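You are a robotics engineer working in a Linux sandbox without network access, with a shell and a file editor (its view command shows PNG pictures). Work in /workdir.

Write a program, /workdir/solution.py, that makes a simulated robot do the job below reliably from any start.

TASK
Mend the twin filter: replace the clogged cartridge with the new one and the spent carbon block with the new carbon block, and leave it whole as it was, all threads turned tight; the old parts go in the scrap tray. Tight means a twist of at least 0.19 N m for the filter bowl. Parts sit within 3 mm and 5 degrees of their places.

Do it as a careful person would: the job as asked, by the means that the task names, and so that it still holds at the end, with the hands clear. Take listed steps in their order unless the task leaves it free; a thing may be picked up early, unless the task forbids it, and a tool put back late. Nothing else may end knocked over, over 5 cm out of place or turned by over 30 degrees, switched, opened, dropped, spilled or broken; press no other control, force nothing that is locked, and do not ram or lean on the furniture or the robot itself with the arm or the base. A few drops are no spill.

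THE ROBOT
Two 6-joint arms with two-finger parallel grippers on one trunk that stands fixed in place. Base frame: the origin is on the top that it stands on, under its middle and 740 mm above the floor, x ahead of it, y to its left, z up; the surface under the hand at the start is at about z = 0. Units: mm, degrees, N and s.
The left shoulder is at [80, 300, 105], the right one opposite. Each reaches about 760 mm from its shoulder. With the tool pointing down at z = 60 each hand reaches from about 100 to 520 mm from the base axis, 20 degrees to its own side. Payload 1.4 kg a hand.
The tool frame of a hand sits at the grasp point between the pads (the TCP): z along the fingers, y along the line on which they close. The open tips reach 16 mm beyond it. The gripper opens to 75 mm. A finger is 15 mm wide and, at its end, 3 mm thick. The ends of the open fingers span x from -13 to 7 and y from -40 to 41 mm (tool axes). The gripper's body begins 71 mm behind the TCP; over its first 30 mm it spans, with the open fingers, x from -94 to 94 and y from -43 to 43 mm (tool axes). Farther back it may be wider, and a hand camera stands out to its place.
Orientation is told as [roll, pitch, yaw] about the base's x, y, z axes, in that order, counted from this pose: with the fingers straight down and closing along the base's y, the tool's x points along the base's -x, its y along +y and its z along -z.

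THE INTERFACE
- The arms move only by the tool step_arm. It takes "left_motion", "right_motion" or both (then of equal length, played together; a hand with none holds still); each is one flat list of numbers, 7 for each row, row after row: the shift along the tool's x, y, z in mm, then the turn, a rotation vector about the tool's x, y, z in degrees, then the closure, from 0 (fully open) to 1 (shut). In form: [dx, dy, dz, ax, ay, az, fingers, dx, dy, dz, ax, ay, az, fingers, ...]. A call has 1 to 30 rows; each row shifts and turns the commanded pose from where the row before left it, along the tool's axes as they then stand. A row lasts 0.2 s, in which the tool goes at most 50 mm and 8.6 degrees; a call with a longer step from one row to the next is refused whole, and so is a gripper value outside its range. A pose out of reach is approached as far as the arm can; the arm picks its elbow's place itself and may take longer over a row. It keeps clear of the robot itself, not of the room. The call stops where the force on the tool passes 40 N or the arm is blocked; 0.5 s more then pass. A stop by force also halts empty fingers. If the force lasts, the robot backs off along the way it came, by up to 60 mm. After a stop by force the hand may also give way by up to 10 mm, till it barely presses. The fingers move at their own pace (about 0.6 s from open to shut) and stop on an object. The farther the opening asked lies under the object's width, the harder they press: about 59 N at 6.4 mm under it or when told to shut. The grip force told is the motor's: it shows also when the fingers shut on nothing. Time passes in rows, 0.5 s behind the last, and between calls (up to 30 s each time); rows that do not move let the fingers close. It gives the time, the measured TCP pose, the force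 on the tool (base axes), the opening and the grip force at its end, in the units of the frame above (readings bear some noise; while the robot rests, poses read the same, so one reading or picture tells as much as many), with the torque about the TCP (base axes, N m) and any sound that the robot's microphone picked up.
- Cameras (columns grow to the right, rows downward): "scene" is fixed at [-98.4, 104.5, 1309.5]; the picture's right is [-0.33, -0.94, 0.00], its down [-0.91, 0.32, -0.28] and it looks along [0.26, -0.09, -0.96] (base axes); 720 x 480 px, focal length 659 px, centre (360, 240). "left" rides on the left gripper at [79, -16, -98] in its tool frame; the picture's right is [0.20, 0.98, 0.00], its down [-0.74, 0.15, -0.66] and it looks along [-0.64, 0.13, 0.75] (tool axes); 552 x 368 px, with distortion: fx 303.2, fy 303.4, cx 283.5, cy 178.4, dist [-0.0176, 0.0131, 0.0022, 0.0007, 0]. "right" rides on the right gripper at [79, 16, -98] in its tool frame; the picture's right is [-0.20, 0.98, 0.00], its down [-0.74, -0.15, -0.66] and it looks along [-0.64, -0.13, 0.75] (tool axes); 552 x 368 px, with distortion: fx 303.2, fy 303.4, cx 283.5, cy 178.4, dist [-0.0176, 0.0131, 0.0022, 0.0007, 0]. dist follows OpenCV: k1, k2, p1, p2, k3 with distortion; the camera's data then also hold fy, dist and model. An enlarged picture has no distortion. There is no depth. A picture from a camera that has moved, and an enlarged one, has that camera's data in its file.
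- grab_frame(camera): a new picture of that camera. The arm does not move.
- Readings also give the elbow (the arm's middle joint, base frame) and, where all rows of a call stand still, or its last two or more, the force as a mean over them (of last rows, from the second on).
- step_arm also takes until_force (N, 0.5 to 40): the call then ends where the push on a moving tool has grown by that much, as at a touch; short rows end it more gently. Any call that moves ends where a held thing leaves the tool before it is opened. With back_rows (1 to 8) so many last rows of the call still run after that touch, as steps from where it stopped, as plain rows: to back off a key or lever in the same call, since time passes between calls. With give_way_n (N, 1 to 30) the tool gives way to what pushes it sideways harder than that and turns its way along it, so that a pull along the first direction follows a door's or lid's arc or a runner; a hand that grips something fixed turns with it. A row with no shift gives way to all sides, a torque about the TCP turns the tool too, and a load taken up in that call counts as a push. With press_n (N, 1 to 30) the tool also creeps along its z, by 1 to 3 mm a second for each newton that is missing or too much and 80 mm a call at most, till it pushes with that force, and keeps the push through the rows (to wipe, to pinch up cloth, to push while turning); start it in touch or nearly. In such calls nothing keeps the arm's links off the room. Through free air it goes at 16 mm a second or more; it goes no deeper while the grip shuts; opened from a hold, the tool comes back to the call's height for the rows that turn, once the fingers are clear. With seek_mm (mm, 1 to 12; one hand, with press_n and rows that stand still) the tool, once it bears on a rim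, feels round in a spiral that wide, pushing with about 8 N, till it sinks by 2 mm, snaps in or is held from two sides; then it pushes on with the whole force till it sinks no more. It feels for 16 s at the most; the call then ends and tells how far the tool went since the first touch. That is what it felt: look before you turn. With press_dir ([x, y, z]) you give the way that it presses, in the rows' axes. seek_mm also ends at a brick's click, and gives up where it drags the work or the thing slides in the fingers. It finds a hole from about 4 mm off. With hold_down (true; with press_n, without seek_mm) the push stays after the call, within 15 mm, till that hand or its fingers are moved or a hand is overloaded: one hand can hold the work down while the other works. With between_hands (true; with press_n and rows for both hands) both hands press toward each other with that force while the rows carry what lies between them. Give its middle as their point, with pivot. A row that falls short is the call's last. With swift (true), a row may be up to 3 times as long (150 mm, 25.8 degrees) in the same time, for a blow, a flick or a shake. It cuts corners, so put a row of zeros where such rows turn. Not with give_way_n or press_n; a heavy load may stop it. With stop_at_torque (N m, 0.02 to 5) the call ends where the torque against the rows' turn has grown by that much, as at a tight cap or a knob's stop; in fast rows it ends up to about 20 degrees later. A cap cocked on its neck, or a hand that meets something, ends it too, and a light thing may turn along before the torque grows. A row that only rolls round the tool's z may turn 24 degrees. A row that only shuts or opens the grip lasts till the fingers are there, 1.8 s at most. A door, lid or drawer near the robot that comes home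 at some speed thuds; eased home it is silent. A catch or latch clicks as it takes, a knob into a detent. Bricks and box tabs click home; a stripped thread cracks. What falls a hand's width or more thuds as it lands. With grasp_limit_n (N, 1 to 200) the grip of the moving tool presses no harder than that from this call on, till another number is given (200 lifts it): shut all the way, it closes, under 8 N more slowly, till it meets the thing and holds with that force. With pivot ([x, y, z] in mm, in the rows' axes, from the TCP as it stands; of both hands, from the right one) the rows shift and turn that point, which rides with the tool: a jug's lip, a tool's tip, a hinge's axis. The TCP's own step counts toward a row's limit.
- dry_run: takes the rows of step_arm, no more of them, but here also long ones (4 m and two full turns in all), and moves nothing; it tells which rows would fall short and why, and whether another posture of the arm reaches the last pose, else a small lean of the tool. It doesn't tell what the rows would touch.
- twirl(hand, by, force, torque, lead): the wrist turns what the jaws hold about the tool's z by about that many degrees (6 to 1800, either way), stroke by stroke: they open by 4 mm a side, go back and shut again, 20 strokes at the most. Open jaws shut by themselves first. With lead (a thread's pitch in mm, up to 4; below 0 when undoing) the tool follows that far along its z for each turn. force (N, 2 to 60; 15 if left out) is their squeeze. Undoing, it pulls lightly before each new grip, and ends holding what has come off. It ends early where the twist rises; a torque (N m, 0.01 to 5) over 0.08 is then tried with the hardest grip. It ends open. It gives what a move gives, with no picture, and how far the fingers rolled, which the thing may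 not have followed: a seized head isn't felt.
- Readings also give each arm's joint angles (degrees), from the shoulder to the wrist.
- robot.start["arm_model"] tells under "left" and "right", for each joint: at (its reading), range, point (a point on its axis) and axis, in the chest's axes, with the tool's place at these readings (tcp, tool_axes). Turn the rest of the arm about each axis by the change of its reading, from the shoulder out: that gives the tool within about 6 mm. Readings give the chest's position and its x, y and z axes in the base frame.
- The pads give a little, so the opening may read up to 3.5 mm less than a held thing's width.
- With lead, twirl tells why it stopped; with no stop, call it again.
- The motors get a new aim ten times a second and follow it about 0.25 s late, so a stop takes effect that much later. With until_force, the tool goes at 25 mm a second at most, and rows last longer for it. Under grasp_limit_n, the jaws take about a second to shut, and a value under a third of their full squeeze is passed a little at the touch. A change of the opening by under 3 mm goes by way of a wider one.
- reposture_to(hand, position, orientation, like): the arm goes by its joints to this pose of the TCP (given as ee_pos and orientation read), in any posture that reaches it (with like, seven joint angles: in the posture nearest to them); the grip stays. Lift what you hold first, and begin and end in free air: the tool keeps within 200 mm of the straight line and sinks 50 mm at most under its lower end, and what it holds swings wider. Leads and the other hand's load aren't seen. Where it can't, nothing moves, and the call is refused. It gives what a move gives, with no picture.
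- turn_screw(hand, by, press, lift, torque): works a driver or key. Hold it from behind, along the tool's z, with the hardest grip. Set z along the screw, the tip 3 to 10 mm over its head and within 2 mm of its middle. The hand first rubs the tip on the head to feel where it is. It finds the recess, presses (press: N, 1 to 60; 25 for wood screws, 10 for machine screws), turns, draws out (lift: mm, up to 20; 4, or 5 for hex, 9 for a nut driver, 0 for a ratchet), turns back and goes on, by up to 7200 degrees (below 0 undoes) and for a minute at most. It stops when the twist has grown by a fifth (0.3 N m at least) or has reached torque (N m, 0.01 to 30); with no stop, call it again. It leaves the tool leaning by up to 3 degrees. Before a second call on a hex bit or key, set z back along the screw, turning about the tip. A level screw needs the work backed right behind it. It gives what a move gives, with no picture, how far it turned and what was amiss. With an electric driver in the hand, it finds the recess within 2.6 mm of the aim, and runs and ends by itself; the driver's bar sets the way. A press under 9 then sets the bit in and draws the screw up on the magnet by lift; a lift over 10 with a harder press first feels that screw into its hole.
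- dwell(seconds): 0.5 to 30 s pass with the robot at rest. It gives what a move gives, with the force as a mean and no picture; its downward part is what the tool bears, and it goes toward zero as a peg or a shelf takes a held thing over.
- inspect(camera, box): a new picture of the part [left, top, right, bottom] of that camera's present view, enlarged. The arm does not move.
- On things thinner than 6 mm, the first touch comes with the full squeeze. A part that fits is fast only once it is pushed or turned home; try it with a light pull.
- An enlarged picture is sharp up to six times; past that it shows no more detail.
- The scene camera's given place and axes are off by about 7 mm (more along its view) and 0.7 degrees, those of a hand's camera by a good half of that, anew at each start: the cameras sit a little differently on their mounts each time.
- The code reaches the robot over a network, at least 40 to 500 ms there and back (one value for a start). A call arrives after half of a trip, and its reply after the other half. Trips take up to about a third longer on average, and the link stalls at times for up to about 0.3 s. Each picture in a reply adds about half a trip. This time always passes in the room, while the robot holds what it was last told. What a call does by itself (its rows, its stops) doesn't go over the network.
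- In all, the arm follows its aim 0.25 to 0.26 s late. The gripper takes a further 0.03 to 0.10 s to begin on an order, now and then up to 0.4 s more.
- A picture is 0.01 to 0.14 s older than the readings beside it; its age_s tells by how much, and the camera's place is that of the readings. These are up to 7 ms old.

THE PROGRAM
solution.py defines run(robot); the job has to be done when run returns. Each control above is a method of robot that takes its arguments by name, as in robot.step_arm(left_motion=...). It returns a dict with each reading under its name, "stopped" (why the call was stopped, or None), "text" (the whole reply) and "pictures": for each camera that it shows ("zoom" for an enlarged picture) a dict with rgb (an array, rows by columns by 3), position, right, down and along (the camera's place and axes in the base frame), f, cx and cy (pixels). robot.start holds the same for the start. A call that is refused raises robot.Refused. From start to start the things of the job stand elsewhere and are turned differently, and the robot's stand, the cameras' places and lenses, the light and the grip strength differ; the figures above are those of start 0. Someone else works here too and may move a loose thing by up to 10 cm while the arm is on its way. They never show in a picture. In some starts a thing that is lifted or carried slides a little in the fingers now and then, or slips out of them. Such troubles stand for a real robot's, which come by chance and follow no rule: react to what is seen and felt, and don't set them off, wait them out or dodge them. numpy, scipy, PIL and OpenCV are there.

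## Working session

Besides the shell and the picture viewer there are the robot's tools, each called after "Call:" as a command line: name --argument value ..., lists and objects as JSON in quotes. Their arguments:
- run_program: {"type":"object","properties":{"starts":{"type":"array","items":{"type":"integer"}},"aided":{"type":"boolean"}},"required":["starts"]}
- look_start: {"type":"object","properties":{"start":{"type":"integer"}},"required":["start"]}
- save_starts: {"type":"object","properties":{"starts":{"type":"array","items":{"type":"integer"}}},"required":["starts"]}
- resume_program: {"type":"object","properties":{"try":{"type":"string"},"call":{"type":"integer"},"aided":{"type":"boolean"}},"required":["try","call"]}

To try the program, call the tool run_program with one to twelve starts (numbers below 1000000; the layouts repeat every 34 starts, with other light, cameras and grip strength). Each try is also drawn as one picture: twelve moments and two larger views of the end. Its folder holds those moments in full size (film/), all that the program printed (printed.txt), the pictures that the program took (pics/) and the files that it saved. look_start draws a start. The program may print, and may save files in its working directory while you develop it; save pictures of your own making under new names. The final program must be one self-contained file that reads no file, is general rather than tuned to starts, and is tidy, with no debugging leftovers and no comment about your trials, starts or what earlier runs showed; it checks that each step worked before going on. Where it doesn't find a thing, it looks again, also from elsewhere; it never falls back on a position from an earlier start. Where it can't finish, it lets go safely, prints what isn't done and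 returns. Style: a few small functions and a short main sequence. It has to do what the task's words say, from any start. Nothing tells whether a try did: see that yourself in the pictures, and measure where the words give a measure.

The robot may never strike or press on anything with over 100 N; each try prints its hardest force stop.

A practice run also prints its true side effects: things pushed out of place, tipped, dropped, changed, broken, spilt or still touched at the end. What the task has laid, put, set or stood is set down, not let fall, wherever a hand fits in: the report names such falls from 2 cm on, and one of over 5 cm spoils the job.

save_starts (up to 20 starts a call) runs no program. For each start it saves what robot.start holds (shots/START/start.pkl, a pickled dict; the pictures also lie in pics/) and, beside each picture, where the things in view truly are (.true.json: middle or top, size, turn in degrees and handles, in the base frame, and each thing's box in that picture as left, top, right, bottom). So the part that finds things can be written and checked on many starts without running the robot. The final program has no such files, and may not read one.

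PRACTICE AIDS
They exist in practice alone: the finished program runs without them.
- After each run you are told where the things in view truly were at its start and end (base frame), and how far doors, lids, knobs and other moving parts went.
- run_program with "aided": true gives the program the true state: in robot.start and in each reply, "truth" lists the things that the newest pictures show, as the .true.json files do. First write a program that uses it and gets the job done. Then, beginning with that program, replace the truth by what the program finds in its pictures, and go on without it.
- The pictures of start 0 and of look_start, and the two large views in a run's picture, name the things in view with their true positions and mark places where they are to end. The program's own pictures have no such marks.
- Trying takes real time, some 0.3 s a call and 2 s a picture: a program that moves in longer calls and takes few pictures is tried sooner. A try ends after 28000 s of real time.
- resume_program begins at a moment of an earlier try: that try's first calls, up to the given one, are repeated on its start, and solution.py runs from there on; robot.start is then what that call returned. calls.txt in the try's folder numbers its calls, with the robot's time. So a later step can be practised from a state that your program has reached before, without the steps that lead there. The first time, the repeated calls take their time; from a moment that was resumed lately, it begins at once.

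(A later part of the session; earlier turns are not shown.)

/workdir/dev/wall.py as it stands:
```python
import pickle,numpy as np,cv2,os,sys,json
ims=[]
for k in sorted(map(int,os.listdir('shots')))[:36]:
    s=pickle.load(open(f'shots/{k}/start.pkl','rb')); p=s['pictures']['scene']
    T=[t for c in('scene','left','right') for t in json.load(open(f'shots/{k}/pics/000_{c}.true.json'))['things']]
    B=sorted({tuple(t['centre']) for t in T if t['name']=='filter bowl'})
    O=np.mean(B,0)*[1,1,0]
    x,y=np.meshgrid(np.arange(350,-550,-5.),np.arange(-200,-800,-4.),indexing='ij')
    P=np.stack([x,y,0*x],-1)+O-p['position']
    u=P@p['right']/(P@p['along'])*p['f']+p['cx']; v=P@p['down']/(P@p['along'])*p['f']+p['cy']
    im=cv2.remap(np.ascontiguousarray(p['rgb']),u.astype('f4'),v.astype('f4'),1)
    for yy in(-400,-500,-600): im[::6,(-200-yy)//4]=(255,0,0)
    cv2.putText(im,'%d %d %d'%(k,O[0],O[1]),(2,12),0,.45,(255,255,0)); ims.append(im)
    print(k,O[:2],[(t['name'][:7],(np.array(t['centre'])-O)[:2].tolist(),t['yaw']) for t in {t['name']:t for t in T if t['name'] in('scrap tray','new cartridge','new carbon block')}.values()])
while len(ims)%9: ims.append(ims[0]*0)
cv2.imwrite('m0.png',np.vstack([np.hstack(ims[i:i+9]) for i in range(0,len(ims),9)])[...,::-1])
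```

```bash
cd /workdir; cat src/e_task.py; cat dev/hook.py
```

```text
# ---------------------------------------------------------------- the bench and what is on it

SWEEPS = {"left": [(-12, 59), (12, 59), (35, 59)], "right": [(5, 90), (-5, 59), (20, 59), (44, 59)]}
CLOSE_LOOKS = [(235, (82, 72, 70)), (205, (82, 90, 45)), (195, (70, 90, 0)), (205, (82, 90, -50)), (230, (82, 108, -70))]


class Thing:
    def __init__(self, name, kind, pose=None):
        self.name, self.kind, self.pose = name, kind, pose

    def stands_at(self, point):
        return self.pose is not None and np.linalg.norm((self.pose.p - point)[:2]) < 15

    def on_filter(self):
        return self.stands_at(SEDIMENT) or self.stands_at(CARBON)


class Bench:
    """The two arms and what they know of the things on the table."""

    def __init__(self, robot):
        self.left, self.right = self.arms = Arm(robot, "left"), Arm(robot, "right")
        self.bowls = [Thing("sediment bowl", BOWL, upright(SEDIMENT)), Thing("carbon bowl", BOWL, upright(CARBON))]
        self.old = [Thing("clogged cartridge", OLD_CARTRIDGE, upright(SEDIMENT)), Thing("spent carbon block", BLOCK, upright(CARBON))]
        self.new = [Thing("new cartridge", NEW_CARTRIDGE), Thing("new carbon block", BLOCK)]
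        self.tray = Thing("scrap tray", TRAY)
        self.parts = self.bowls + self.old + self.new
        self.views = []

    def sweep(self, arm, turn=0):
        """Pictures straight down from a row of places."""
        arm.rise()
        views = []
        for heading, wrist in SWEEPS[arm.name]:
            arm.swing(np.array([heading + turn, abs(turn) - 23, 99 - abs(turn), 82, wrist, 105.0]), 48)
            views.append(arm.look())
        return views

    def calibrate(self, arm, hint):
        """Find the filter, unless the other arm's stand gives a hint; then look at it from several sides."""
        shape = BASE_SHAPE + [piece for socket in (CARBON, SEDIMENT) for piece in placed(BOWL.shape, upright(socket))]
        shape += placed([TOP_CAP], upright(SEDIMENT))

        def learn_filter(view):
            return arm.learn(view, shape, lambda state: relative(view.camera(state), ORIGIN), view.free, 0.4)

        for turn in (0, 12, -12):
            arm.forget()
            views = self.sweep(arm, turn)
            for view in views:
                arm.learn_mount(view)
            if hint is None:
                score, pose = TableMap(views, ORIGIN).matches(FILTER_PATTERN, range(0, 360, 4), count=1)[0]
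                note("filter", score, pose.p, rotvec(pose.R))  # DEV
            arm.given_stand = hint or relative(pose, ORIGIN)
            good = 0
            for height, wrist in CLOSE_LOOKS:
                arm.swing(arm.aim(40 * Z, height, wrist), 48)
                views.append(arm.look())
                good += learn_filter(views[-1])
                arm.learn_mount(views[-1])
            good += sum(learn_filter(view) for view in views[:-len(CLOSE_LOOKS)])
            if good > 3:
                note(arm.name, "errors", arm.errors(None))  # DEV
                self.views += views
                return
        raise Trouble(f"the {arm.name} camera did not make out the filter")

    def in_sight(self, view, thing, pose):
        """The part of a view in which no other known part hides the thing."""
        eye, free = view.camera(), view.free
        for other in self.parts:
            if other is not thing and other.pose is not None:
                if thing not in self.parts or np.linalg.norm((other.pose.p - eye.p)[:2]) < np.linalg.norm((pose.p - eye.p)[:2]):
                    free = free * (1 - grown(view.cover(other.kind.shape, relative(eye, other.pose)), 3))
        return free

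    def fit(self, view, thing, pose, slack):
        """Fit a standing thing that is within about slack mm of a pose."""
        eye = view.camera()
        spread = np.diag([slack, slack, 1.5, 0.3, 0.3, slack / 2 if thing is self.tray else 0.01])
        fit = view.align(thing.kind.shape, relative(eye, pose), spread, self.in_sight(view, thing, pose))
        note("fit", thing.name, fit.share, fit.count, compose(eye, fit.pose).p - pose.p, view=view)  # DEV
        return fit._replace(pose=compose(eye, fit.pose))

    def confirm(self, view, thing, slack):
        """Check in a close view that a thing stands where it should, and note its exact place."""
        fit = self.fit(view, thing, thing.pose, slack)
        if fit.share < 0.4 or fit.count < 30:
            raise Lost(f"the {thing.name} is not in its place")
        self.put(thing, fit.pose)

    def put(self, thing, pose):
        """Note a thing's new pose; what lies in the tray moves with it."""
        if thing is not self.tray:
            thing.pose = upright(pose.p)
            return
        was, yaw = thing.pose or pose, rotvec(pose.R)[2]
        thing.pose = upright(pose.p, yaw + 180 * round((rotvec(was.R)[2] - yaw) / 180))
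        for part in self.old:
            if part.pose is not None and not part.on_filter():
                part.pose = upright(compose(thing.pose, relative(was, part.pose)).p)

    def spot(self, thing):
        """Look for a thing in the present views."""
        table = TableMap(self.views, self.right.stand())
        x, y = table.points[..., 0], table.points[..., 1]
        allowed = border(50, 100, 10, 9999)(x, y) & np.all([np.hypot(*(table.GRID[..., :2] - post[:2]).T).T > post[2] + 10 for post in ROBOT_FEET], axis=0)
        if thing is not self.tray and self.tray.pose is not None:
            local = (table.points - self.tray.pose.p) @ self.tray.pose.R
            allowed &= border(85, 65, 5, 9999)(local[..., 0], local[..., 1])
        for score, pose in table.matches(thing.kind.pattern, range(0, 180, 5) if thing is self.tray else (0,), allowed):
            note("spot", thing.name, score, pose.p)  # DEV
            if score < 0.35:
                break
            shown = [(view.free * view.cover(thing.kind.shape, relative(view.camera(), pose))).sum() for view in self.views]
            fits = [self.fit(self.views[i], thing, pose, 5) for i in np.argsort(shown)[-3:] if shown[i] > 400]
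            fits = [fit for fit in fits if fit.share > 0.5 and fit.count > 18]
            if fits:
                self.put(thing, max(fits, key=lambda fit: fit.share ** 2 * fit.count).pose)
                return True
        return False

    def find(self, things, fresh=False):
        """Find things on the table, looking again and from elsewhere as long as one is missing."""
        for thing in things:
            if thing is not self.tray:
                thing.pose = None
        for turn in ([] if fresh else [None]) + [0, 14, -14]:
            if turn is not None:
                self.views = []
                for arm in self.arms if turn else [self.right]:
                    self.views += self.sweep(arm, turn)
                    arm.retire()
            things = [thing for thing in things if not self.spot(thing)]
            if not things:
                return
        raise Trouble("not found: " + ", ".join(thing.name for thing in things))

    def clearance(self, arm, pose, thing, point):
        """How near the hand comes to what stands about while it handles a thing at a point."""
        opening = opening_for(thing)
        posts = [(*part.pose.p[:2], part.kind.radius, part.pose.p[2] + part.kind.height) for part in self.parts
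                 if part.pose is not None and part is not thing and not part.stands_at(point)]
        posts += SPOUT + [(*compose(arm.stand(), upright([x, y, 0])).p[:2], r + 8, top) for x, y, r, top in ROBOT_FEET]
        posts = np.array(posts)
        skin = [[x, side * (opening / 2 + thick), z, 0] for side in (-1, 1) for z, front, back, thick in FINGER + [[2, 6, -18, 4.5], [-28, 7, -38, 12]]
                for x in np.linspace(back, front, 4)]
        balls = np.array(skin + [[*(arm.mount().p + [6, 0, -7]), 20], [30, 0, -110, 15], [-44, 0, -115, 45], [-44, 0, -170, 45]])
        points = balls[:, :3] @ pose.R.T + pose.p
        aside = np.linalg.norm(points[:, None, :2] - posts[:, :2], axis=2) - posts[:, 2]
        gaps = np.column_stack([np.maximum(aside, points[:, 2:] - posts[:, 3]), points[:, 1] - WALL_Y - 8])
        return (gaps - balls[:, 3:]).min()

    def parking_place(self, arm, socket):
        """Bare table near a socket, well clear of the loose parts."""
        table = TableMap(self.views, arm.stand())
        room = np.minimum(table.bare_room(), 75)
        for part in self.parts:
            if part.pose is not None:
                room = np.minimum(room, np.linalg.norm((table.points - part.pose.p)[..., :2], axis=2) - 45)
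        reach = np.linalg.norm(table.GRID[..., :2] - arm.chain.points[0, :2], axis=2)
        merit = room - 0.05 * np.linalg.norm(table.points - socket, axis=2) - 0.5 * np.maximum(abs(reach - 300) - 70, 0)
        best = np.unravel_index(merit.argmax(), merit.shape)
        note("parking", table.points[best], room[best], reach[best])  # DEV
        if room[best] < 40:
            raise Trouble("no room to set a bowl down")
        return table.points[best] * [1, 1, 0]


# ---------------------------------------------------------------- picking and placing

def grip_on(thing, lean):
    """The tool's pose in the frame of an upright thing that lies in the middle of the pads."""
    axes = tool_axes(0, -lean, 0)
    return Pose((thing.kind.height - 27) * Z + 6 * axes[:, 0], axes)


def hold(point, yaw, grip):
    """The tool's pose when it holds an upright thing at a point."""
    return compose(upright(point, yaw), grip)


def yaw_of(pose, near=0):
    return near + (np.degrees(np.arctan2(-pose.R[0, 1], pose.R[1, 1])) - near + 180) % 360 - 180


def opening_for(thing):
    return OPEN if thing.kind is BOWL else 62


def lift_for(thing, point):
    """How far a thing at this point goes straight up to come clear."""
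    return 37 if point[2] < 20 else 104 if thing.kind is BOWL else 34


def stand_off(pose):
    """Where the hand looks from before it closes in."""
    return shifted(pose, 55 * Z - 25 * unit(pose.R[:, 2] * [1, 1, 0]))


def best_yaw(bench, arm, thing, grip, point, margin=5):
    """The merit and yaw of the best way to hold a thing at a point; merit is -inf where there is none."""
    best = (-np.inf, 0)
    for turn in (0, 15, -15, 30, -30, 50, -50, 70, -70, 90, -90):
        pose = hold(point, arm.heading(point) + turn, grip)
        poses = [pose, stand_off(pose), shifted(pose, lift_for(thing, point) * Z)]
        merit = min([18] + [bench.clearance(arm, p, thing, point) for p in poses]) - abs(turn) / 15
        if merit > best[0] and all(arm.solve(p, margin) is not None for p in poses) and arm.above(pose) is not None:
            best = (merit, arm.heading(point) + turn)
    return best


def plan_grip(bench, arms, thing, target):
    """The arm, grip and yaw with which a thing can be taken up and brought to the target."""
    plans = []
    for arm in arms:
        for lean in (8, 14, 18, 22, 26, 30, 35):
            grip = grip_on(thing, lean)
            (here, yaw), (there, _) = (best_yaw(bench, arm, thing, grip, point) for point in (thing.pose.p, target))
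            near, far = sorted(arm.reach(point) for point in (thing.pose.p, target))
            stretch = far / 50 + max(210 - near, 0) / 10
            plans.append((min(here, there) - abs(lean - 14) / 4 - stretch, min(here, there), arm, grip, yaw))
    merit, room, arm, grip, yaw = max(plans, key=lambda plan: plan[0])
    note("plan", thing.name, arm.name, room, rotvec(grip.R @ tool_axes(0, 0, 0).T)[1], yaw - arm.heading(thing.pose.p))  # DEV
    if room < -10:
        raise Trouble(f"there is no clear way to move the {thing.name}")
    return arm, grip, yaw


def close_in(bench, arm, thing, grip, yaw):
    """Bring the open fingers round a thing; a loose one is looked at before and after."""
    for other in bench.arms:
        if other is not arm:
            other.retire()
    arm.opening = opening_for(thing)
    arm.travel(stand_off(hold(thing.pose.p, yaw, grip)))
    if not thing.on_filter():
        bench.confirm(arm.look(), thing, 5)
    if arm.slide(hold(thing.pose.p, yaw, grip), until_force=12):
        arm.slide(stand_off(arm.tool()))
        raise Lost(f"the fingers met something on their way to the {thing.name}")
    if not thing.on_filter():
        bench.confirm(arm.look(), thing, 3)
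    arm.settle(hold(thing.pose.p, yaw, grip))


def squeeze(arm, thing, force=200):
    arm.set_fingers(0, force)
    note("squeeze", arm.read("finger_gap"), arm.read("grasp_force"), arm.read("force"))  # DEV
    if abs(arm.read("finger_gap") - 2 * thing.kind.radius + 3) > 7:
        arm.set_fingers(opening_for(thing))
        raise Lost(f"the fingers missed the {thing.name}")


def note_grip(arm, pose):
    """Note how the tool holds the load that has this pose; parts are round, so their own turn is left out."""
    grip = relative(pose, arm.tool())
    arm.grip = compose(upright(ORIGIN.p, -yaw_of(grip)), grip)


def take_up(arm, thing):
    """Lift what the fingers have shut on."""
    tool, point = arm.tool(), thing.pose.p
    middle = point + (tool.p - point)[2] * Z
    note_grip(arm, upright(point + tool.R[:, 1] * ((tool.p - middle) @ tool.R[:, 1])))
    arm.load, thing.pose = thing, None
    if arm.slide(shifted(tool, lift_for(thing, point) * Z), lead=True):
        raise Trouble(f"the {thing.name} does not come up")


def measure_grip(arm, view):
    """See how the load sits in the fingers; it may have slid."""
    held, fits = relative(arm.grip, ORIGIN), []
    for slack in ([1, 0.5, 1, 0.5, 0.5, 0.01], [3, 0.5, 5, 0.5, 5, 0.01]):
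        guess, spread = linearised(lambda x: relative(arm.mount(), compose(moved(ORIGIN, x * slack), held)), np.zeros(6))
        fits.append(view.align(arm.load.kind.shape, guess, spread, view.inside))
        note("held", arm.load.name, fits[-1].share, fits[-1].count, step_between(guess, fits[-1].pose), view=view)  # DEV
    fit = fits[int(fits[1].count > 1.2 * fits[0].count)]
    if fit.count > 40:
        note_grip(arm, compose(view.camera(), fit.pose))


def hover(bench, arm, point):
    """Hold the load just over a point; returns its yaw there and the view."""
    merit, yaw = best_yaw(bench, arm, arm.load, arm.grip, point, margin=0)
    if merit == -np.inf:
        raise Trouble(f"the {arm.load.name} can't be brought to its place")
    pose = hold(point + lift_for(arm.load, point) * Z, yaw, arm.grip)
    if np.linalg.norm((arm.load_pose().p - point)[:2]) < 15:
        arm.slide(pose)
    else:
        arm.travel(pose)
    view = arm.look()
    measure_grip(arm, view)
    return yaw, view


def lower(arm, point, yaw, stages):
    """Let the load down until it bears, setting it right at some heights; returns how far over the point it rests."""
    for height in stages:
        pose = hold(point + height * Z, yaw, arm.grip)
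        if arm.slide(pose, lead=True, until_force=10):
            break
        arm.settle(pose)
        note("stage", height, arm.load_pose().p - point, arm=arm)  # DEV
    for force in (7, 12):
        arm.slide(hold(point - 4 * Z, yaw, arm.grip), 5, lead=True, until_force=force)
        note("lowered", arm.load_pose().p - point, arm.read("force"), arm=arm)  # DEV
        if arm.load_pose().p[2] < point[2] + 3.5:
            break
    return arm.load_pose().p[2] - point[2]


def release(arm):
    thing, arm.load = arm.load, None
    thing.pose = upright(arm.load_pose().p)
    arm.set_fingers(opening_for(thing))
    return thing


def let_go(bench, arm):
    """Leave the load standing, and check that it does."""
    thing = release(arm)
    arm.arrived(arm.slide(stand_off(arm.tool())))
    view = arm.look()
    if thing not in bench.old:
        bench.confirm(view, thing, 3)
    else: bench.fit(view, thing, thing.pose, 3)  # DEV


def set_down(bench, arm, where):
    """Stand the load on the table or in the tray; where() tells the place."""
    for _ in range(3):
        yaw, view = hover(bench, arm, where())
        try:
            if arm.load in bench.old:
                bench.confirm(view, bench.tray, 5)
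            if lower(arm, where(), yaw, [20]) < 8:
                break
            arm.slide(shifted(arm.tool(), 25 * Z))
        except Lost:
            if arm.load is None: raise
        bench.find([bench.tray] + [part for part in bench.new if part.pose and not part.on_filter()], fresh=True)
    else:
        raise Trouble(f"the {arm.load.name} could not be set down")
    let_go(bench, arm)


def insert(bench, arm, socket):
    """Put the held cartridge or block onto the spigot of a socket."""
    neck = Thing("socket", Kind(placed(BASE_SHAPE, upright(-socket)) + NECK_SHAPE, None, 29, 9))
    for _ in range(4):
        yaw, view = hover(bench, arm, socket)
        fit = bench.fit(view, neck, upright(socket), 2)
        point = fit.pose.p if fit.share > 0.5 and fit.count > 30 else socket
        height = lower(arm, point, yaw, [26])
        if height > 5:
            arm.send([np.zeros(6)] * 2, press_n=10, seek_mm=6, press_dir=list(-arm.tool().R[2]))
            height = arm.load_pose().p[2] - point[2]
            note("sought", arm.load_pose().p - point, arm.reply["text"][-300:], arm=arm)  # DEV
        if height < 5:
            return let_go(bench, arm)
    raise Trouble(f"the {arm.load.name} does not go onto its socket")


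def carry(bench, arms, thing, target, deliver):
    """Take a thing up unless it is in hand, and deliver it; if it gets lost, find it and begin again."""
    for _ in range(5):
        arm = next((arm for arm in bench.arms if arm.load is thing), None)
        try:
            if arm is None:
                arm, grip, yaw = plan_grip(bench, arms, thing, target)
                close_in(bench, arm, thing, grip, yaw)
                squeeze(arm, thing)
                take_up(arm, thing)
            return deliver(arm)
        except Lost as lost:
            note("LOST", lost)  # DEV
            arm.load, arm.opening = None, OPEN
            arm.retire()
            if not thing.on_filter():
                bench.find([thing], fresh=True)
    raise Trouble(f"the {thing.name} could not be carried")


# ---------------------------------------------------------------- the threads

def stroke_range(bench, arm, bowl, grip):
    """The yaws between which the hand can turn round a bowl."""
    point, ends = bowl.pose.p, []
    for sense in (-1, 1):
        end = arm.heading(point)
        for yaw in arm.heading(point) + sense * np.arange(5, 101, 5):
            pose = hold(point, yaw, grip)
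            if arm.solve(pose) is None or bench.clearance(arm, pose, bowl, point) < 2:
                break
            end = yaw
        ends.append(end)
    note("strokes", np.array(ends) - arm.heading(point))  # DEV
    return ends


def revolve(arm, point, grip, yaw, pitch=0.0, **options):
    """Turn the hand to a yaw, along a screw line round the upright through a point; returns how far it got and any stop."""
    start = yaw_of(arm.tool(), arm.heading(point))
    turn = yaw - start
    stop = arm.trace(lambda t: arm.solve(hold(point + t * turn / 360 * pitch * Z, start + t * turn, grip), margin=-5), **options)
    turned = yaw_of(arm.tool(), arm.heading(point)) - start
    note("revolved", turned, step_between(arm.command, arm.read_pose())[:3], arm.read("force"), arm.read("ft_torque"), arm=arm)  # DEV
    return turned, stop


def regrip(arm, bowl, point, grip, yaw, force):
    arm.arrived(revolve(arm, point, grip, yaw)[1])
    squeeze(arm, bowl, force)


def unscrew(bench, arm, bowl, grip, lift_yaw):
    """Undo a bowl stroke by stroke until a light pull brings it up."""
    low, high = stroke_range(bench, arm, bowl, grip)
    close_in(bench, arm, bowl, grip, lift_yaw)
    point, loose = bowl.pose.p, bowl.pose.p * [1, 1, 0] + (SEDIMENT[2] + THREAD_DEPTH) * Z
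    for _ in range(20):
        regrip(arm, bowl, point, grip, low, 200)
        turned, stop = revolve(arm, point + 1.5 * Z, grip, high, THREAD_PITCH, stop_at_torque=1.0)
        point = np.minimum(point + turned / 360 * THREAD_PITCH * Z, loose)
        if point[2] > loose[2] - 1 or stop:
            arm.slide(hold(point + 14 * Z, yaw_of(arm.tool()), grip), 4, until_force=10)
            note("pull", arm.tool().p[2] - grip.p[2] - point[2], arm.read("force"), arm=arm)  # DEV
            if arm.tool().p[2] - grip.p[2] > point[2] + 10:
                arm.load, arm.grip, bowl.pose = bowl, grip, None
                revolve(arm, point + 14 * Z, grip, lift_yaw)
                arm.slide(hold(point + lift_for(bowl, point) * Z, lift_yaw, grip))
                return
        arm.set_fingers(OPEN)
    raise Trouble(f"the {bowl.name} does not come off")


def put_over(bench, arm, socket):
    """Let the held bowl down over its cartridge until it rests on the thread."""
    loose = socket + THREAD_DEPTH * Z
    for shift in (0 * X, 0 * X, 2.5 * X, -2.5 * X, 2.5 * Y, -2.5 * Y):
        yaw, _ = hover(bench, arm, socket)
        if lower(arm, loose + shift, yaw, [92, 72]) < 6:
            release(arm).pose = upright(loose)
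            return
    raise Trouble(f"the {arm.load.name} does not go over its cartridge")


def bears_twist(arm):
    """Lean on the thread little by little; does it take well over the twist that counts as tight?"""
    for _ in range(6):
        arm.send([np.append(np.zeros(3), -1.5 * arm.tool().R[2])])
        note("twist", arm.read("ft_torque"), yaw_of(arm.tool()), arm=arm)  # DEV
        if arm.read("ft_torque")[2] > 2.5 * TIGHT:
            return True
    return False


def screw_on(bench, arm, bowl, socket, grip):
    """Turn a bowl that rests on its thread until it is tight; False if it binds before it is down."""
    low, high = stroke_range(bench, arm, bowl, grip)
    point = bowl.pose.p
    for _ in range(16):
        regrip(arm, bowl, point, grip, high, 35)
        speed = 8 if point[2] > socket[2] + 2 else 4
        turned, stop = revolve(arm, point - Z, grip, low, THREAD_PITCH, turn=speed, stop_at_torque=0.4)
        point = np.maximum(point + turned / 360 * THREAD_PITCH * Z, socket)
        tight = stop and bears_twist(arm)
        arm.set_fingers(OPEN)
        if tight:
            bowl.pose = upright(point)
            arm.arrived(arm.slide(stand_off(arm.tool())))
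            bench.fit(arm.look(), bowl, upright(socket), 1)  # DEV
            return point[2] < socket[2] + 1.5
    raise Trouble(f"the {bowl.name} does not get tight")


# ---------------------------------------------------------------- the job

def tray_place(bench):
    """The end of the tray that is free, the far one first."""
    ends = [compose(bench.tray.pose, upright([side * 40, 0, 0])).p * [1, 1, 0] + 4 * Z for side in (-1, 1)]
    taken = [part.pose.p for part in bench.old if part.pose is not None]
    return max(ends, key=lambda end: bench.right.reach(end) / 100 + min([80] + [np.linalg.norm(end - p) for p in taken]))


def renew(bench, socket, bowl, old, new):
    arm = min(bench.arms, key=lambda arm: arm.reach(socket))
    park = bench.parking_place(arm, socket)
    arm, grip, yaw = plan_grip(bench, [arm], bowl, park)
    unscrew(bench, arm, bowl, grip, yaw)
    carry(bench, [arm], bowl, park, lambda arm: set_down(bench, arm, lambda: bench.parking_place(arm, socket)))
    carry(bench, bench.arms, old, tray_place(bench), lambda arm: set_down(bench, arm, lambda: tray_place(bench)))
    carry(bench, bench.arms, new, socket, lambda arm: insert(bench, arm, socket))
    for _ in range(3):
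        carry(bench, [arm], bowl, socket, lambda arm: put_over(bench, arm, socket))
        if screw_on(bench, arm, bowl, socket, grip):
            return
        unscrew(bench, arm, bowl, grip, yaw)
    raise Trouble(f"the {bowl.name} binds on its thread")


def run(robot):
    bench = Bench(robot)
    try:
        for arm in bench.arms:
            arm.slide(Pose(arm.tool().p + [-70, 0, 90], tool_axes(0, -22, 0)), 40)
        for arm in bench.arms:
            bench.calibrate(arm, bench.left.stand() if arm is bench.right else None)
            arm.retire()
        bench.find([bench.tray] + bench.new)
        for job in zip((SEDIMENT, CARBON), bench.bowls, bench.old, bench.new):
            renew(bench, *job)
    except (Trouble, robot.Refused) as trouble:
        print("Not done:", trouble)
    for arm in bench.arms:
        arm.retire()


import pickle, time, traceback
np.set_printoptions(precision=1, suppress=True, linewidth=220)
VERBOSE = False
_S = dict(out=open('notes.txt', 'w'), n=0, robot=None, O=None, truth={})
def _draw(v):
    uv, n, sh, merit, miss = v.debug[:5]
    im = v.rgb.copy(); im[v.free < .5] //= 2
    for q, m, e in zip(uv + n * (sh - miss)[:, None], merit, miss):
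        cv2.circle(im, tuple((np.clip(q, -999, 999) * 16).astype(int)), 14, (0, 255, 0) if m > .3 and abs(e) < 1.2 else (255, 0, 0) if m > .3 else (255, 255, 0), -1, cv2.LINE_AA, 4)
    return im
def _fmt(a):
    if isinstance(a, (float, np.floating)): return '%.2f' % a
    return str(a).replace('array', '').replace('np.float64', '')
def note(*a, view=None, arm=None):
    if _S.get('mute'): return
    r = _S['robot']; s = '%4d %5.0f ' % (len(r.log), r.t) + ' '.join(_fmt(x) for x in a)
    if view is not None:
        _S['n'] += 1; s += ' #%d' % _S['n']; cv2.imwrite('v%03d.jpg' % _S['n'], _draw(view)[..., ::-1])
    if arm is not None and r.truth and _S['O'] is not None:
        t = arm.tool().p
        for x in r.truth:
            if 'centre' in x and x['name'].split()[-1] in ('bowl', 'cartridge', 'block'):
                c = np.array(x['centre']) - _S['O']
                if np.linalg.norm((c - t)[:2]) < 25: s += ' |%s %.0f,%.0f,%.0f y%d t%d' % (x['name'][0] + x['name'].split()[-1][:2], *(c - [0, 0, x['size'][2] / 2]), x['yaw'], x['tilt'])
    print(s, file=_S['out'], flush=True)
    if a[0] in ('LOST', 'SOUND', 'REACH', 'sought') or _S.get('loud'): print(s[:230], flush=True)
class Rec:
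    def __init__(s, robot): s.r = robot; s.start = robot.start; s.log = []; s.t = 0; s.truth = None; s.Refused = robot.Refused
    def __getattr__(s, name):
        def f(**k):
            r = getattr(s.r, name)(**k); s.log.append((name, k, r)); s.t = r.get('time_s', s.t); s.truth = r.get('truth')
            if 'out of reach' in r['text']: note('REACH')
            if r.get('sound') or 'sound' in r['text']: note('SOUND', [l for l in r['text'].split('\n') if 'sound' in l])
            return r
        return f
_run = run
def run(robot):
    r = _S['robot'] = Rec(robot)
    b = [t['centre'] for t in robot.start.get('truth', []) if t['name'] == 'filter bowl']
    if len(b) == 2: _S['O'] = np.mean(b, 0) * [1, 1, 0]
    for t in robot.start.get('truth', []):
        if 'centre' in t and _S['O'] is not None and t['name'][:3] in ('new', 'scr'): print('TRUE', t['name'], np.array(t['centre']) - _S['O'], t['yaw'], file=_S['out'])
    t0 = time.process_time()
    try: _run(r)
    except Exception: traceback.print_exc(file=__import__('sys').stdout)
    print('END cpu %.0f' % (time.process_time() - t0))
    if type(robot).__name__ != 'Replay': pickle.dump((robot.start, r.log), open('log.pkl', 'wb'))
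```

```bash
cd /workdir; cat dev/replay.py dev/mkexp.py dev/ed.py dev/tr.py dev/pic.py; python dev/wall.py | head -50; cat shots/0/pics/*scene*.true.json 2>/dev/null | head -c 3000; ls shots shots/0 pics | head -70
```

```text
"""replay.py RUN_DIR [own]: replays a logged try with that try's own solution.py (or the present one)."""
import pickle,sys,os,io,contextlib
class Done(BaseException): pass
class Replay:
    class Refused(Exception): pass
    def __init__(s,start,log,hook=None): s.start=start; s.log=log; s.i=0; s.hook=hook
    def __getattr__(s,name):
        def f(**k):
            if s.i>=len(s.log): raise Done
            n,kk,r=s.log[s.i]
            if n!=name: print('DIVERGED at',s.i+1,n,name); raise Done
            s.i+=1
            if s.hook: s.hook(s.i,n,kk,r)
            return r
        return f
def replay(d,src=None,hook=None,quiet=True,patch=None):
    start,log=pickle.load(open(d+'/log.pkl','rb'))
    os.makedirs('/tmp/rp',exist_ok=True); cwd=os.getcwd(); src=os.path.abspath(src or d+'/solution.py'); os.chdir('/tmp/rp')
    G={'__name__':'sol'}; exec(compile(open(src or d+'/solution.py').read(),'sol','exec'),G)
    init=G['Bench'].__init__
    def i2(self,robot): G['BENCH']=self; init(self,robot)
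    G['Bench'].__init__=i2
    if patch: patch(G)
    G['_S']['loud']=not quiet
    out=sys.stdout
    def h(*a):
        with contextlib.redirect_stdout(out): hook(G,*a)
    try:
        with contextlib.redirect_stdout(io.StringIO() if quiet else out): G['run'](Replay(start,log,h if hook else None))
    except Done: pass
    os.chdir(cwd); return G,start,log
if __name__=='__main__': replay(sys.argv[1],'/workdir/solution.py' if len(sys.argv)>2 else None,quiet=False)
"""mkexp.py RUN N exp.py: solution.py = that run's program replayed to call N, then experiment(bench)."""
import sys
d,n,f=sys.argv[1:4]
s=open(f'/workdir/runs/{d}/solution.py').read()+open('/workdir/dev/resume_head.py').read()+open(f).read()+f'''
class Cut(BaseException): pass
_init=Bench.__init__
def _i(self,robot): _S['bench']=self; _init(self,robot)
Bench.__init__=_i
class CutOnce(Resumed):
    cut=False
    def __getattr__(s,name):
        if s.i=={n} and not s.cut: s.cut=True; raise Cut
        return Resumed.__getattr__(s,name)
_run2=run
def run(robot):
    try: _run2(CutOnce(robot,'{d}',{n}))
    except Cut: pass
    _S['mute']=False
    try: experiment(_S['bench'])
    except Exception: traceback.print_exc(file=__import__('sys').stdout)
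    r=_S['robot']; pickle.dump((r.start,r.log),open('log.pkl','wb'))
'''
open('/workdir/solution.py','w').write(s)
def sub(f,a,b):
    f='/workdir/'+f; s=open(f).read(); assert s.count(a)==1,(f,a,s.count(a)); open(f,'w').write(s.replace(a,b))
def cut(f,a,b,new):
    f='/workdir/'+f; s=open(f).read(); i=s.index(a); j=s.index(b,i) if b else len(s); open(f,'w').write(s[:i]+new+s[j:])
A,B,C,D,E=['src/%s.py'%n for n in('a_geom','b_shapes','c_vision','d_arm','e_task')]
import pickle,sys
start,log=pickle.load(open(f'runs/{sys.argv[1]}/log.pkl','rb'))
for i in range(int(sys.argv[2]),int(sys.argv[3])+1):
    n,k,r=log[i-1]
    t=[(x['centre'],x['tilt']) for x in r.get('truth',[]) if sys.argv[4] in x['name']]
    if n!='step_arm': print(i,n,t); continue
    s='left' if 'left_motion' in k else 'right'
    extra=[l for l in r['text'].split('\n') if not l.startswith(('left_','right_','time_s','chest'))]
    print(i,r['time_s'],s[0],len(k[s+'_motion'])//7,*[f'{a}={b}' for a,b in k.items() if 'motion' not in a],r[s+'_ee_pos'],r[s+'_finger_gap'],r[s+'_grasp_force'],t,' '.join(extra)[:150])
import pickle,sys,cv2,numpy as np
# pic.py out run:call:x0,y0,x1,y1 ...
ims=[];L={}
for a in sys.argv[3:]:
    d,c,*box=a.split(':')
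    if d not in L: L[d]=pickle.load(open(f'runs/{d}/log.pkl','rb'))[1]
    im=list(L[d][int(c)-1][2]['pictures'].values())[0]['rgb']
    if box: x0,y0,x1,y1=map(int,box[0].split(',')); im=im[y0:y1,x0:x1]
    im=(255*(im/255.)**.7).astype('u1'); H=int(sys.argv[2]); ims.append(cv2.resize(im,(im.shape[1]*H//im.shape[0],H),interpolation=cv2.INTER_CUBIC))
cv2.imwrite(sys.argv[1],np.hstack(ims)[...,::-1])
0 [310.  70.] [('new car', [-107.0, -181.0], 134.0), ('new car', [-120.0, -102.0], -96.0), ('scrap t', [-22.0, -333.0], -86.0)]
1 [260.  20.] [('new car', [132.0, -13.0], -159.0), ('new car', [-149.0, -175.0], -122.0), ('scrap t', [69.0, -264.0], 72.0)]
2 [260.  20.] [('new car', [-15.0, -142.0], 94.0), ('new car', [-179.0, -161.0], -154.0), ('scrap t', [19.0, -335.0], -77.0)]
3 [360. -30.] [('new car', [-104.0, -281.0], -139.0), ('new car', [-197.0, -210.0], 56.0), ('scrap t', [66.0, -263.0], -44.0)]
4 [360.  20.] [('new car', [-116.0, 45.0], 174.0), ('new car', [-230.0, -127.0], -139.0), ('scrap t', [58.0, -299.0], -83.0)]
5 [310.  70.] [('new car', [-99.0, -99.0], -18.0), ('new car', [-68.0, -224.0], -11.0), ('scrap t', [77.0, -315.0], -97.0)]
6 [360.  70.] [('new car', [-114.0, -85.0], 90.0), ('new car', [-241.0, -232.0], 16.0), ('scrap t', [35.0, -325.0], -42.0)]
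7 [260.  70.] [('new car', [84.0, -55.0], 143.0), ('new car', [-112.0, -106.0], -137.0), ('scrap t', [41.0, -218.0], 177.0)]
8 [310.  70.] [('new car', [130.0, -32.0], 155.0), ('scrap t', [82.0, -281.0], -88.0)]
9 [360.  70.] [('new car', [-115.0, 40.0], 141.0), ('new car', [-130.0, -51.0], -53.0), ('scrap t', [-8.0, -309.0], -93.0)]
10 [310.  70.] [('new car', [-95.0, -67.0], 155.0), ('scrap t', [76.0, -234.0], 71.0)]
11 [310.  70.] [('new car', [77.0, -43.0], -28.0), ('new car', [-201.0, -86.0], -113.0), ('scrap t', [10.0, -230.0], -117.0)]
12 [310.  20.] [('new car', [-149.0, -216.0], -142.0), ('new car', [-54.0, -293.0], -174.0), ('scrap t', [100.0, -236.0], -94.0)]
13 [260.  70.] [('new car', [-119.0, 56.0], 27.0), ('new car', [-137.0, -134.0], -173.0), ('scrap t', [-4.0, -346.0], 41.0)]
14 [260.  70.] [('new car', [55.0, -193.0], -169.0), ('new car', [-102.0, -187.0], 136.0), ('scrap t', [22.0, -333.0], -106.0)]
16 [360. -30.] [('new car', [-175.0, -141.0], -28.0), ('new car', [-67.0, -182.0], -4.0), ('scrap t', [-4.0, -327.0], -70.0)]
17 [310.  70.] [('new car', [-165.0, -152.0], -91.0), ('new car', [-107.0, -52.0], -6.0), ('scrap t', [-23.0, -266.0], 170.0)]
18 [260.  20.] [('new car', [-77.0, -231.0], -41.0), ('new car', [105.0, 53.0], -114.0), ('scrap t', [105.0, -217.0], -86.0)]
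19 [310.  70.] [('new car', [-118.0, 41.0], -158.0), ('new car', [-122.0, -178.0], -79.0), ('scrap t', [97.0, -308.0], -96.0)]
20 [360.  70.] [('new car', [-56.0, -366.0], 90.0), ('new car', [-44.0, -245.0], -9.0), ('scrap t', [107.0, -291.0], -92.0)]
21 [360.  70.] [('new car', [-156.0, -186.0], 58.0), ('new car', [-159.0, -266.0], -86.0), ('scrap t', [67.0, -304.0], -88.0)]
22 [260.  20.] [('new car', [-175.0, -46.0], 70.0), ('new car', [68.0, -212.0], -20.0), ('scrap t', [-98.0, -170.0], 2.0)]
23 [310.  70.] [('new car', [137.0, -14.0], -23.0), ('new car', [-130.0, -70.0], -156.0), ('scrap t', [78.0, -231.0], -97.0)]
24 [310.  70.] [('new car', [-192.0, -226.0], 81.0), ('new car', [-153.0, -54.0], -101.0), ('scrap t', [84.0, -253.0], -97.0)]
25 [310.  20.] [('new car', [-132.0, -35.0], -34.0), ('new car', [-198.0, -186.0], -18.0), ('scrap t', [17.0, -315.0], -89.0)]
26 [310.  70.] [('new car', [-77.0, -96.0], -38.0), ('new car', [111.0, -53.0], -118.0), ('scrap t', [-7.0, -334.0], 1.0)]
27 [310.  70.] [('new car', [92.0, -153.0], -8.0), ('new car', [-128.0, -260.0], -41.0), ('scrap t', [88.0, -322.0], -99.0)]
28 [360.  20.] [('new car', [-222.0, -179.0], -25.0), ('new car', [-254.0, -98.0], -176.0), ('scrap t', [13.0, -217.0], -167.0)]
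29 [360. -30.] [('new car', [-107.0, -299.0], -75.0), ('new car', [-132.0, -81.0], 33.0), ('scrap t', [68.0, -208.0], 166.0)]
30 [310.  70.] [('new car', [-160.0, -14.0], 53.0), ('new car', [-2.0, -154.0], 160.0), ('scrap t', [29.0, -288.0], -88.0)]
31 [310.  70.] [('new car', [-58.0, -411.0], -144.0), ('new car', [-208.0, -170.0], 111.0), ('scrap t', [43.0, -225.0], -90.0)]
32 [360.  70.] [('new car', [-109.0, -228.0], 116.0), ('scrap t', [62.0, -302.0], -73.0)]
33 [360.  20.] [('new car', [-201.0, -241.0], -34.0), ('new car', [-107.0, 3.0], -107.0), ('scrap t', [-27.0, -216.0], -88.0)]
{"time_s": 0.0, "things": [{"name": "new cartridge", "centre": [203.0, -111.0, 46.0], "size": [42.0, 42.0, 92.0], "yaw": 134.0, "tilt": 0, "foot_top_z": [0.0, 92.0], "box": [405, 231, 430, 264]}, {"name": "new carbon block", "centre": [190.0, -32.0, 46.0], "size": [42.0, 42.0, 92.0], "yaw": -96.0, "tilt": 0, "foot_top_z": [0.0, 92.0], "box": [372, 250, 394, 282]}, {"name": "filter bowl", "centre": [310.0, 122.0, 80.0], "size": [59.0, 59.0, 102.0], "yaw": -90.0, "tilt": 0, "foot_top_z": [28.0, 131.0], "box": [272, 211, 306, 253]}, {"name": "filter bowl", "centre": [310.0, 18.0, 80.0], "size": [59.0, 59.0, 102.0], "yaw": -90.0, "tilt": 0, "foot_top_z": [28.0, 131.0], "box": [324, 194, 354, 237]}, {"name": "clogged cartridge", "centre": [310.0, 122.0, 74.0], "size": [42.0, 42.0, 92.0], "yaw": -90.0, "tilt": 0, "foot_top_z": [28.0, 120.0], "box": [275, 215, 301, 248]}, {"name": "spent carbon block", "centre": [310.0, 18.0, 74.0], "size": [42.0, 42.0, 92.0], "yaw": -90.0, "tilt": 0, "foot_top_z": [28.0, 120.0], "box": [327, 198, 350, 232]}, {"name": "scrap", "top": [288.0, -263.0, 4.0], "size": [162.0, 122.0], "yaw": -86.0}, {"name": "scrap tray", "centre": [288.0, -263.0, 15.0], "size": [170.0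, 130.0, 30.0], "yaw": -86.0, "tilt": 0, "foot_top_z": [0.0, 30.0], "box": [422, 151, 519, 234]}, {"name": "cross screwdriver", "centre": [435.0, 490.0, 15.0], "size": [204.0, 34.0, 31.0], "yaw": -90.0, "tilt": 0, "foot_top_z": [0.0, 31.0], "handles": [[435.0, 546.0, 15.0]], "box": [52, 232, 135, 263]}, {"name": "twin filter leaflet", "centre": [565.0, -76.0, 133.0], "size": [420.0, 193.0, 265.0], "yaw": -108.0, "tilt": 0, "foot_top_z": [0.0, 265.0], "box": [226, 14, 451, 150]}, {"name": "bare marble slab", "centre": [300.0, 550.0, 16.0], "size": [310.0, 150.0, 32.0], "yaw": -90.0, "tilt": 0, "foot_top_z": [0.0, 32.0], "box": [4, 260, 175, 375]}, {"name": "finished plate stand", "centre": [620.0, 610.0, 64.0], "size": [310.0, 150.0, 128.0], "yaw": -90.0, "tilt": 0, "foot_top_z": [0.0, 128.0], "box": [0, 127, 110, 226]}]}pics:

shots:
0
1
10
11
12
13
14
16
17
18
19
2
20
21
22
23
24
25
26
27
28
29
3
30
31
32
33
4
5
6
7
8
9

shots/0:
pics
start.pkl
```

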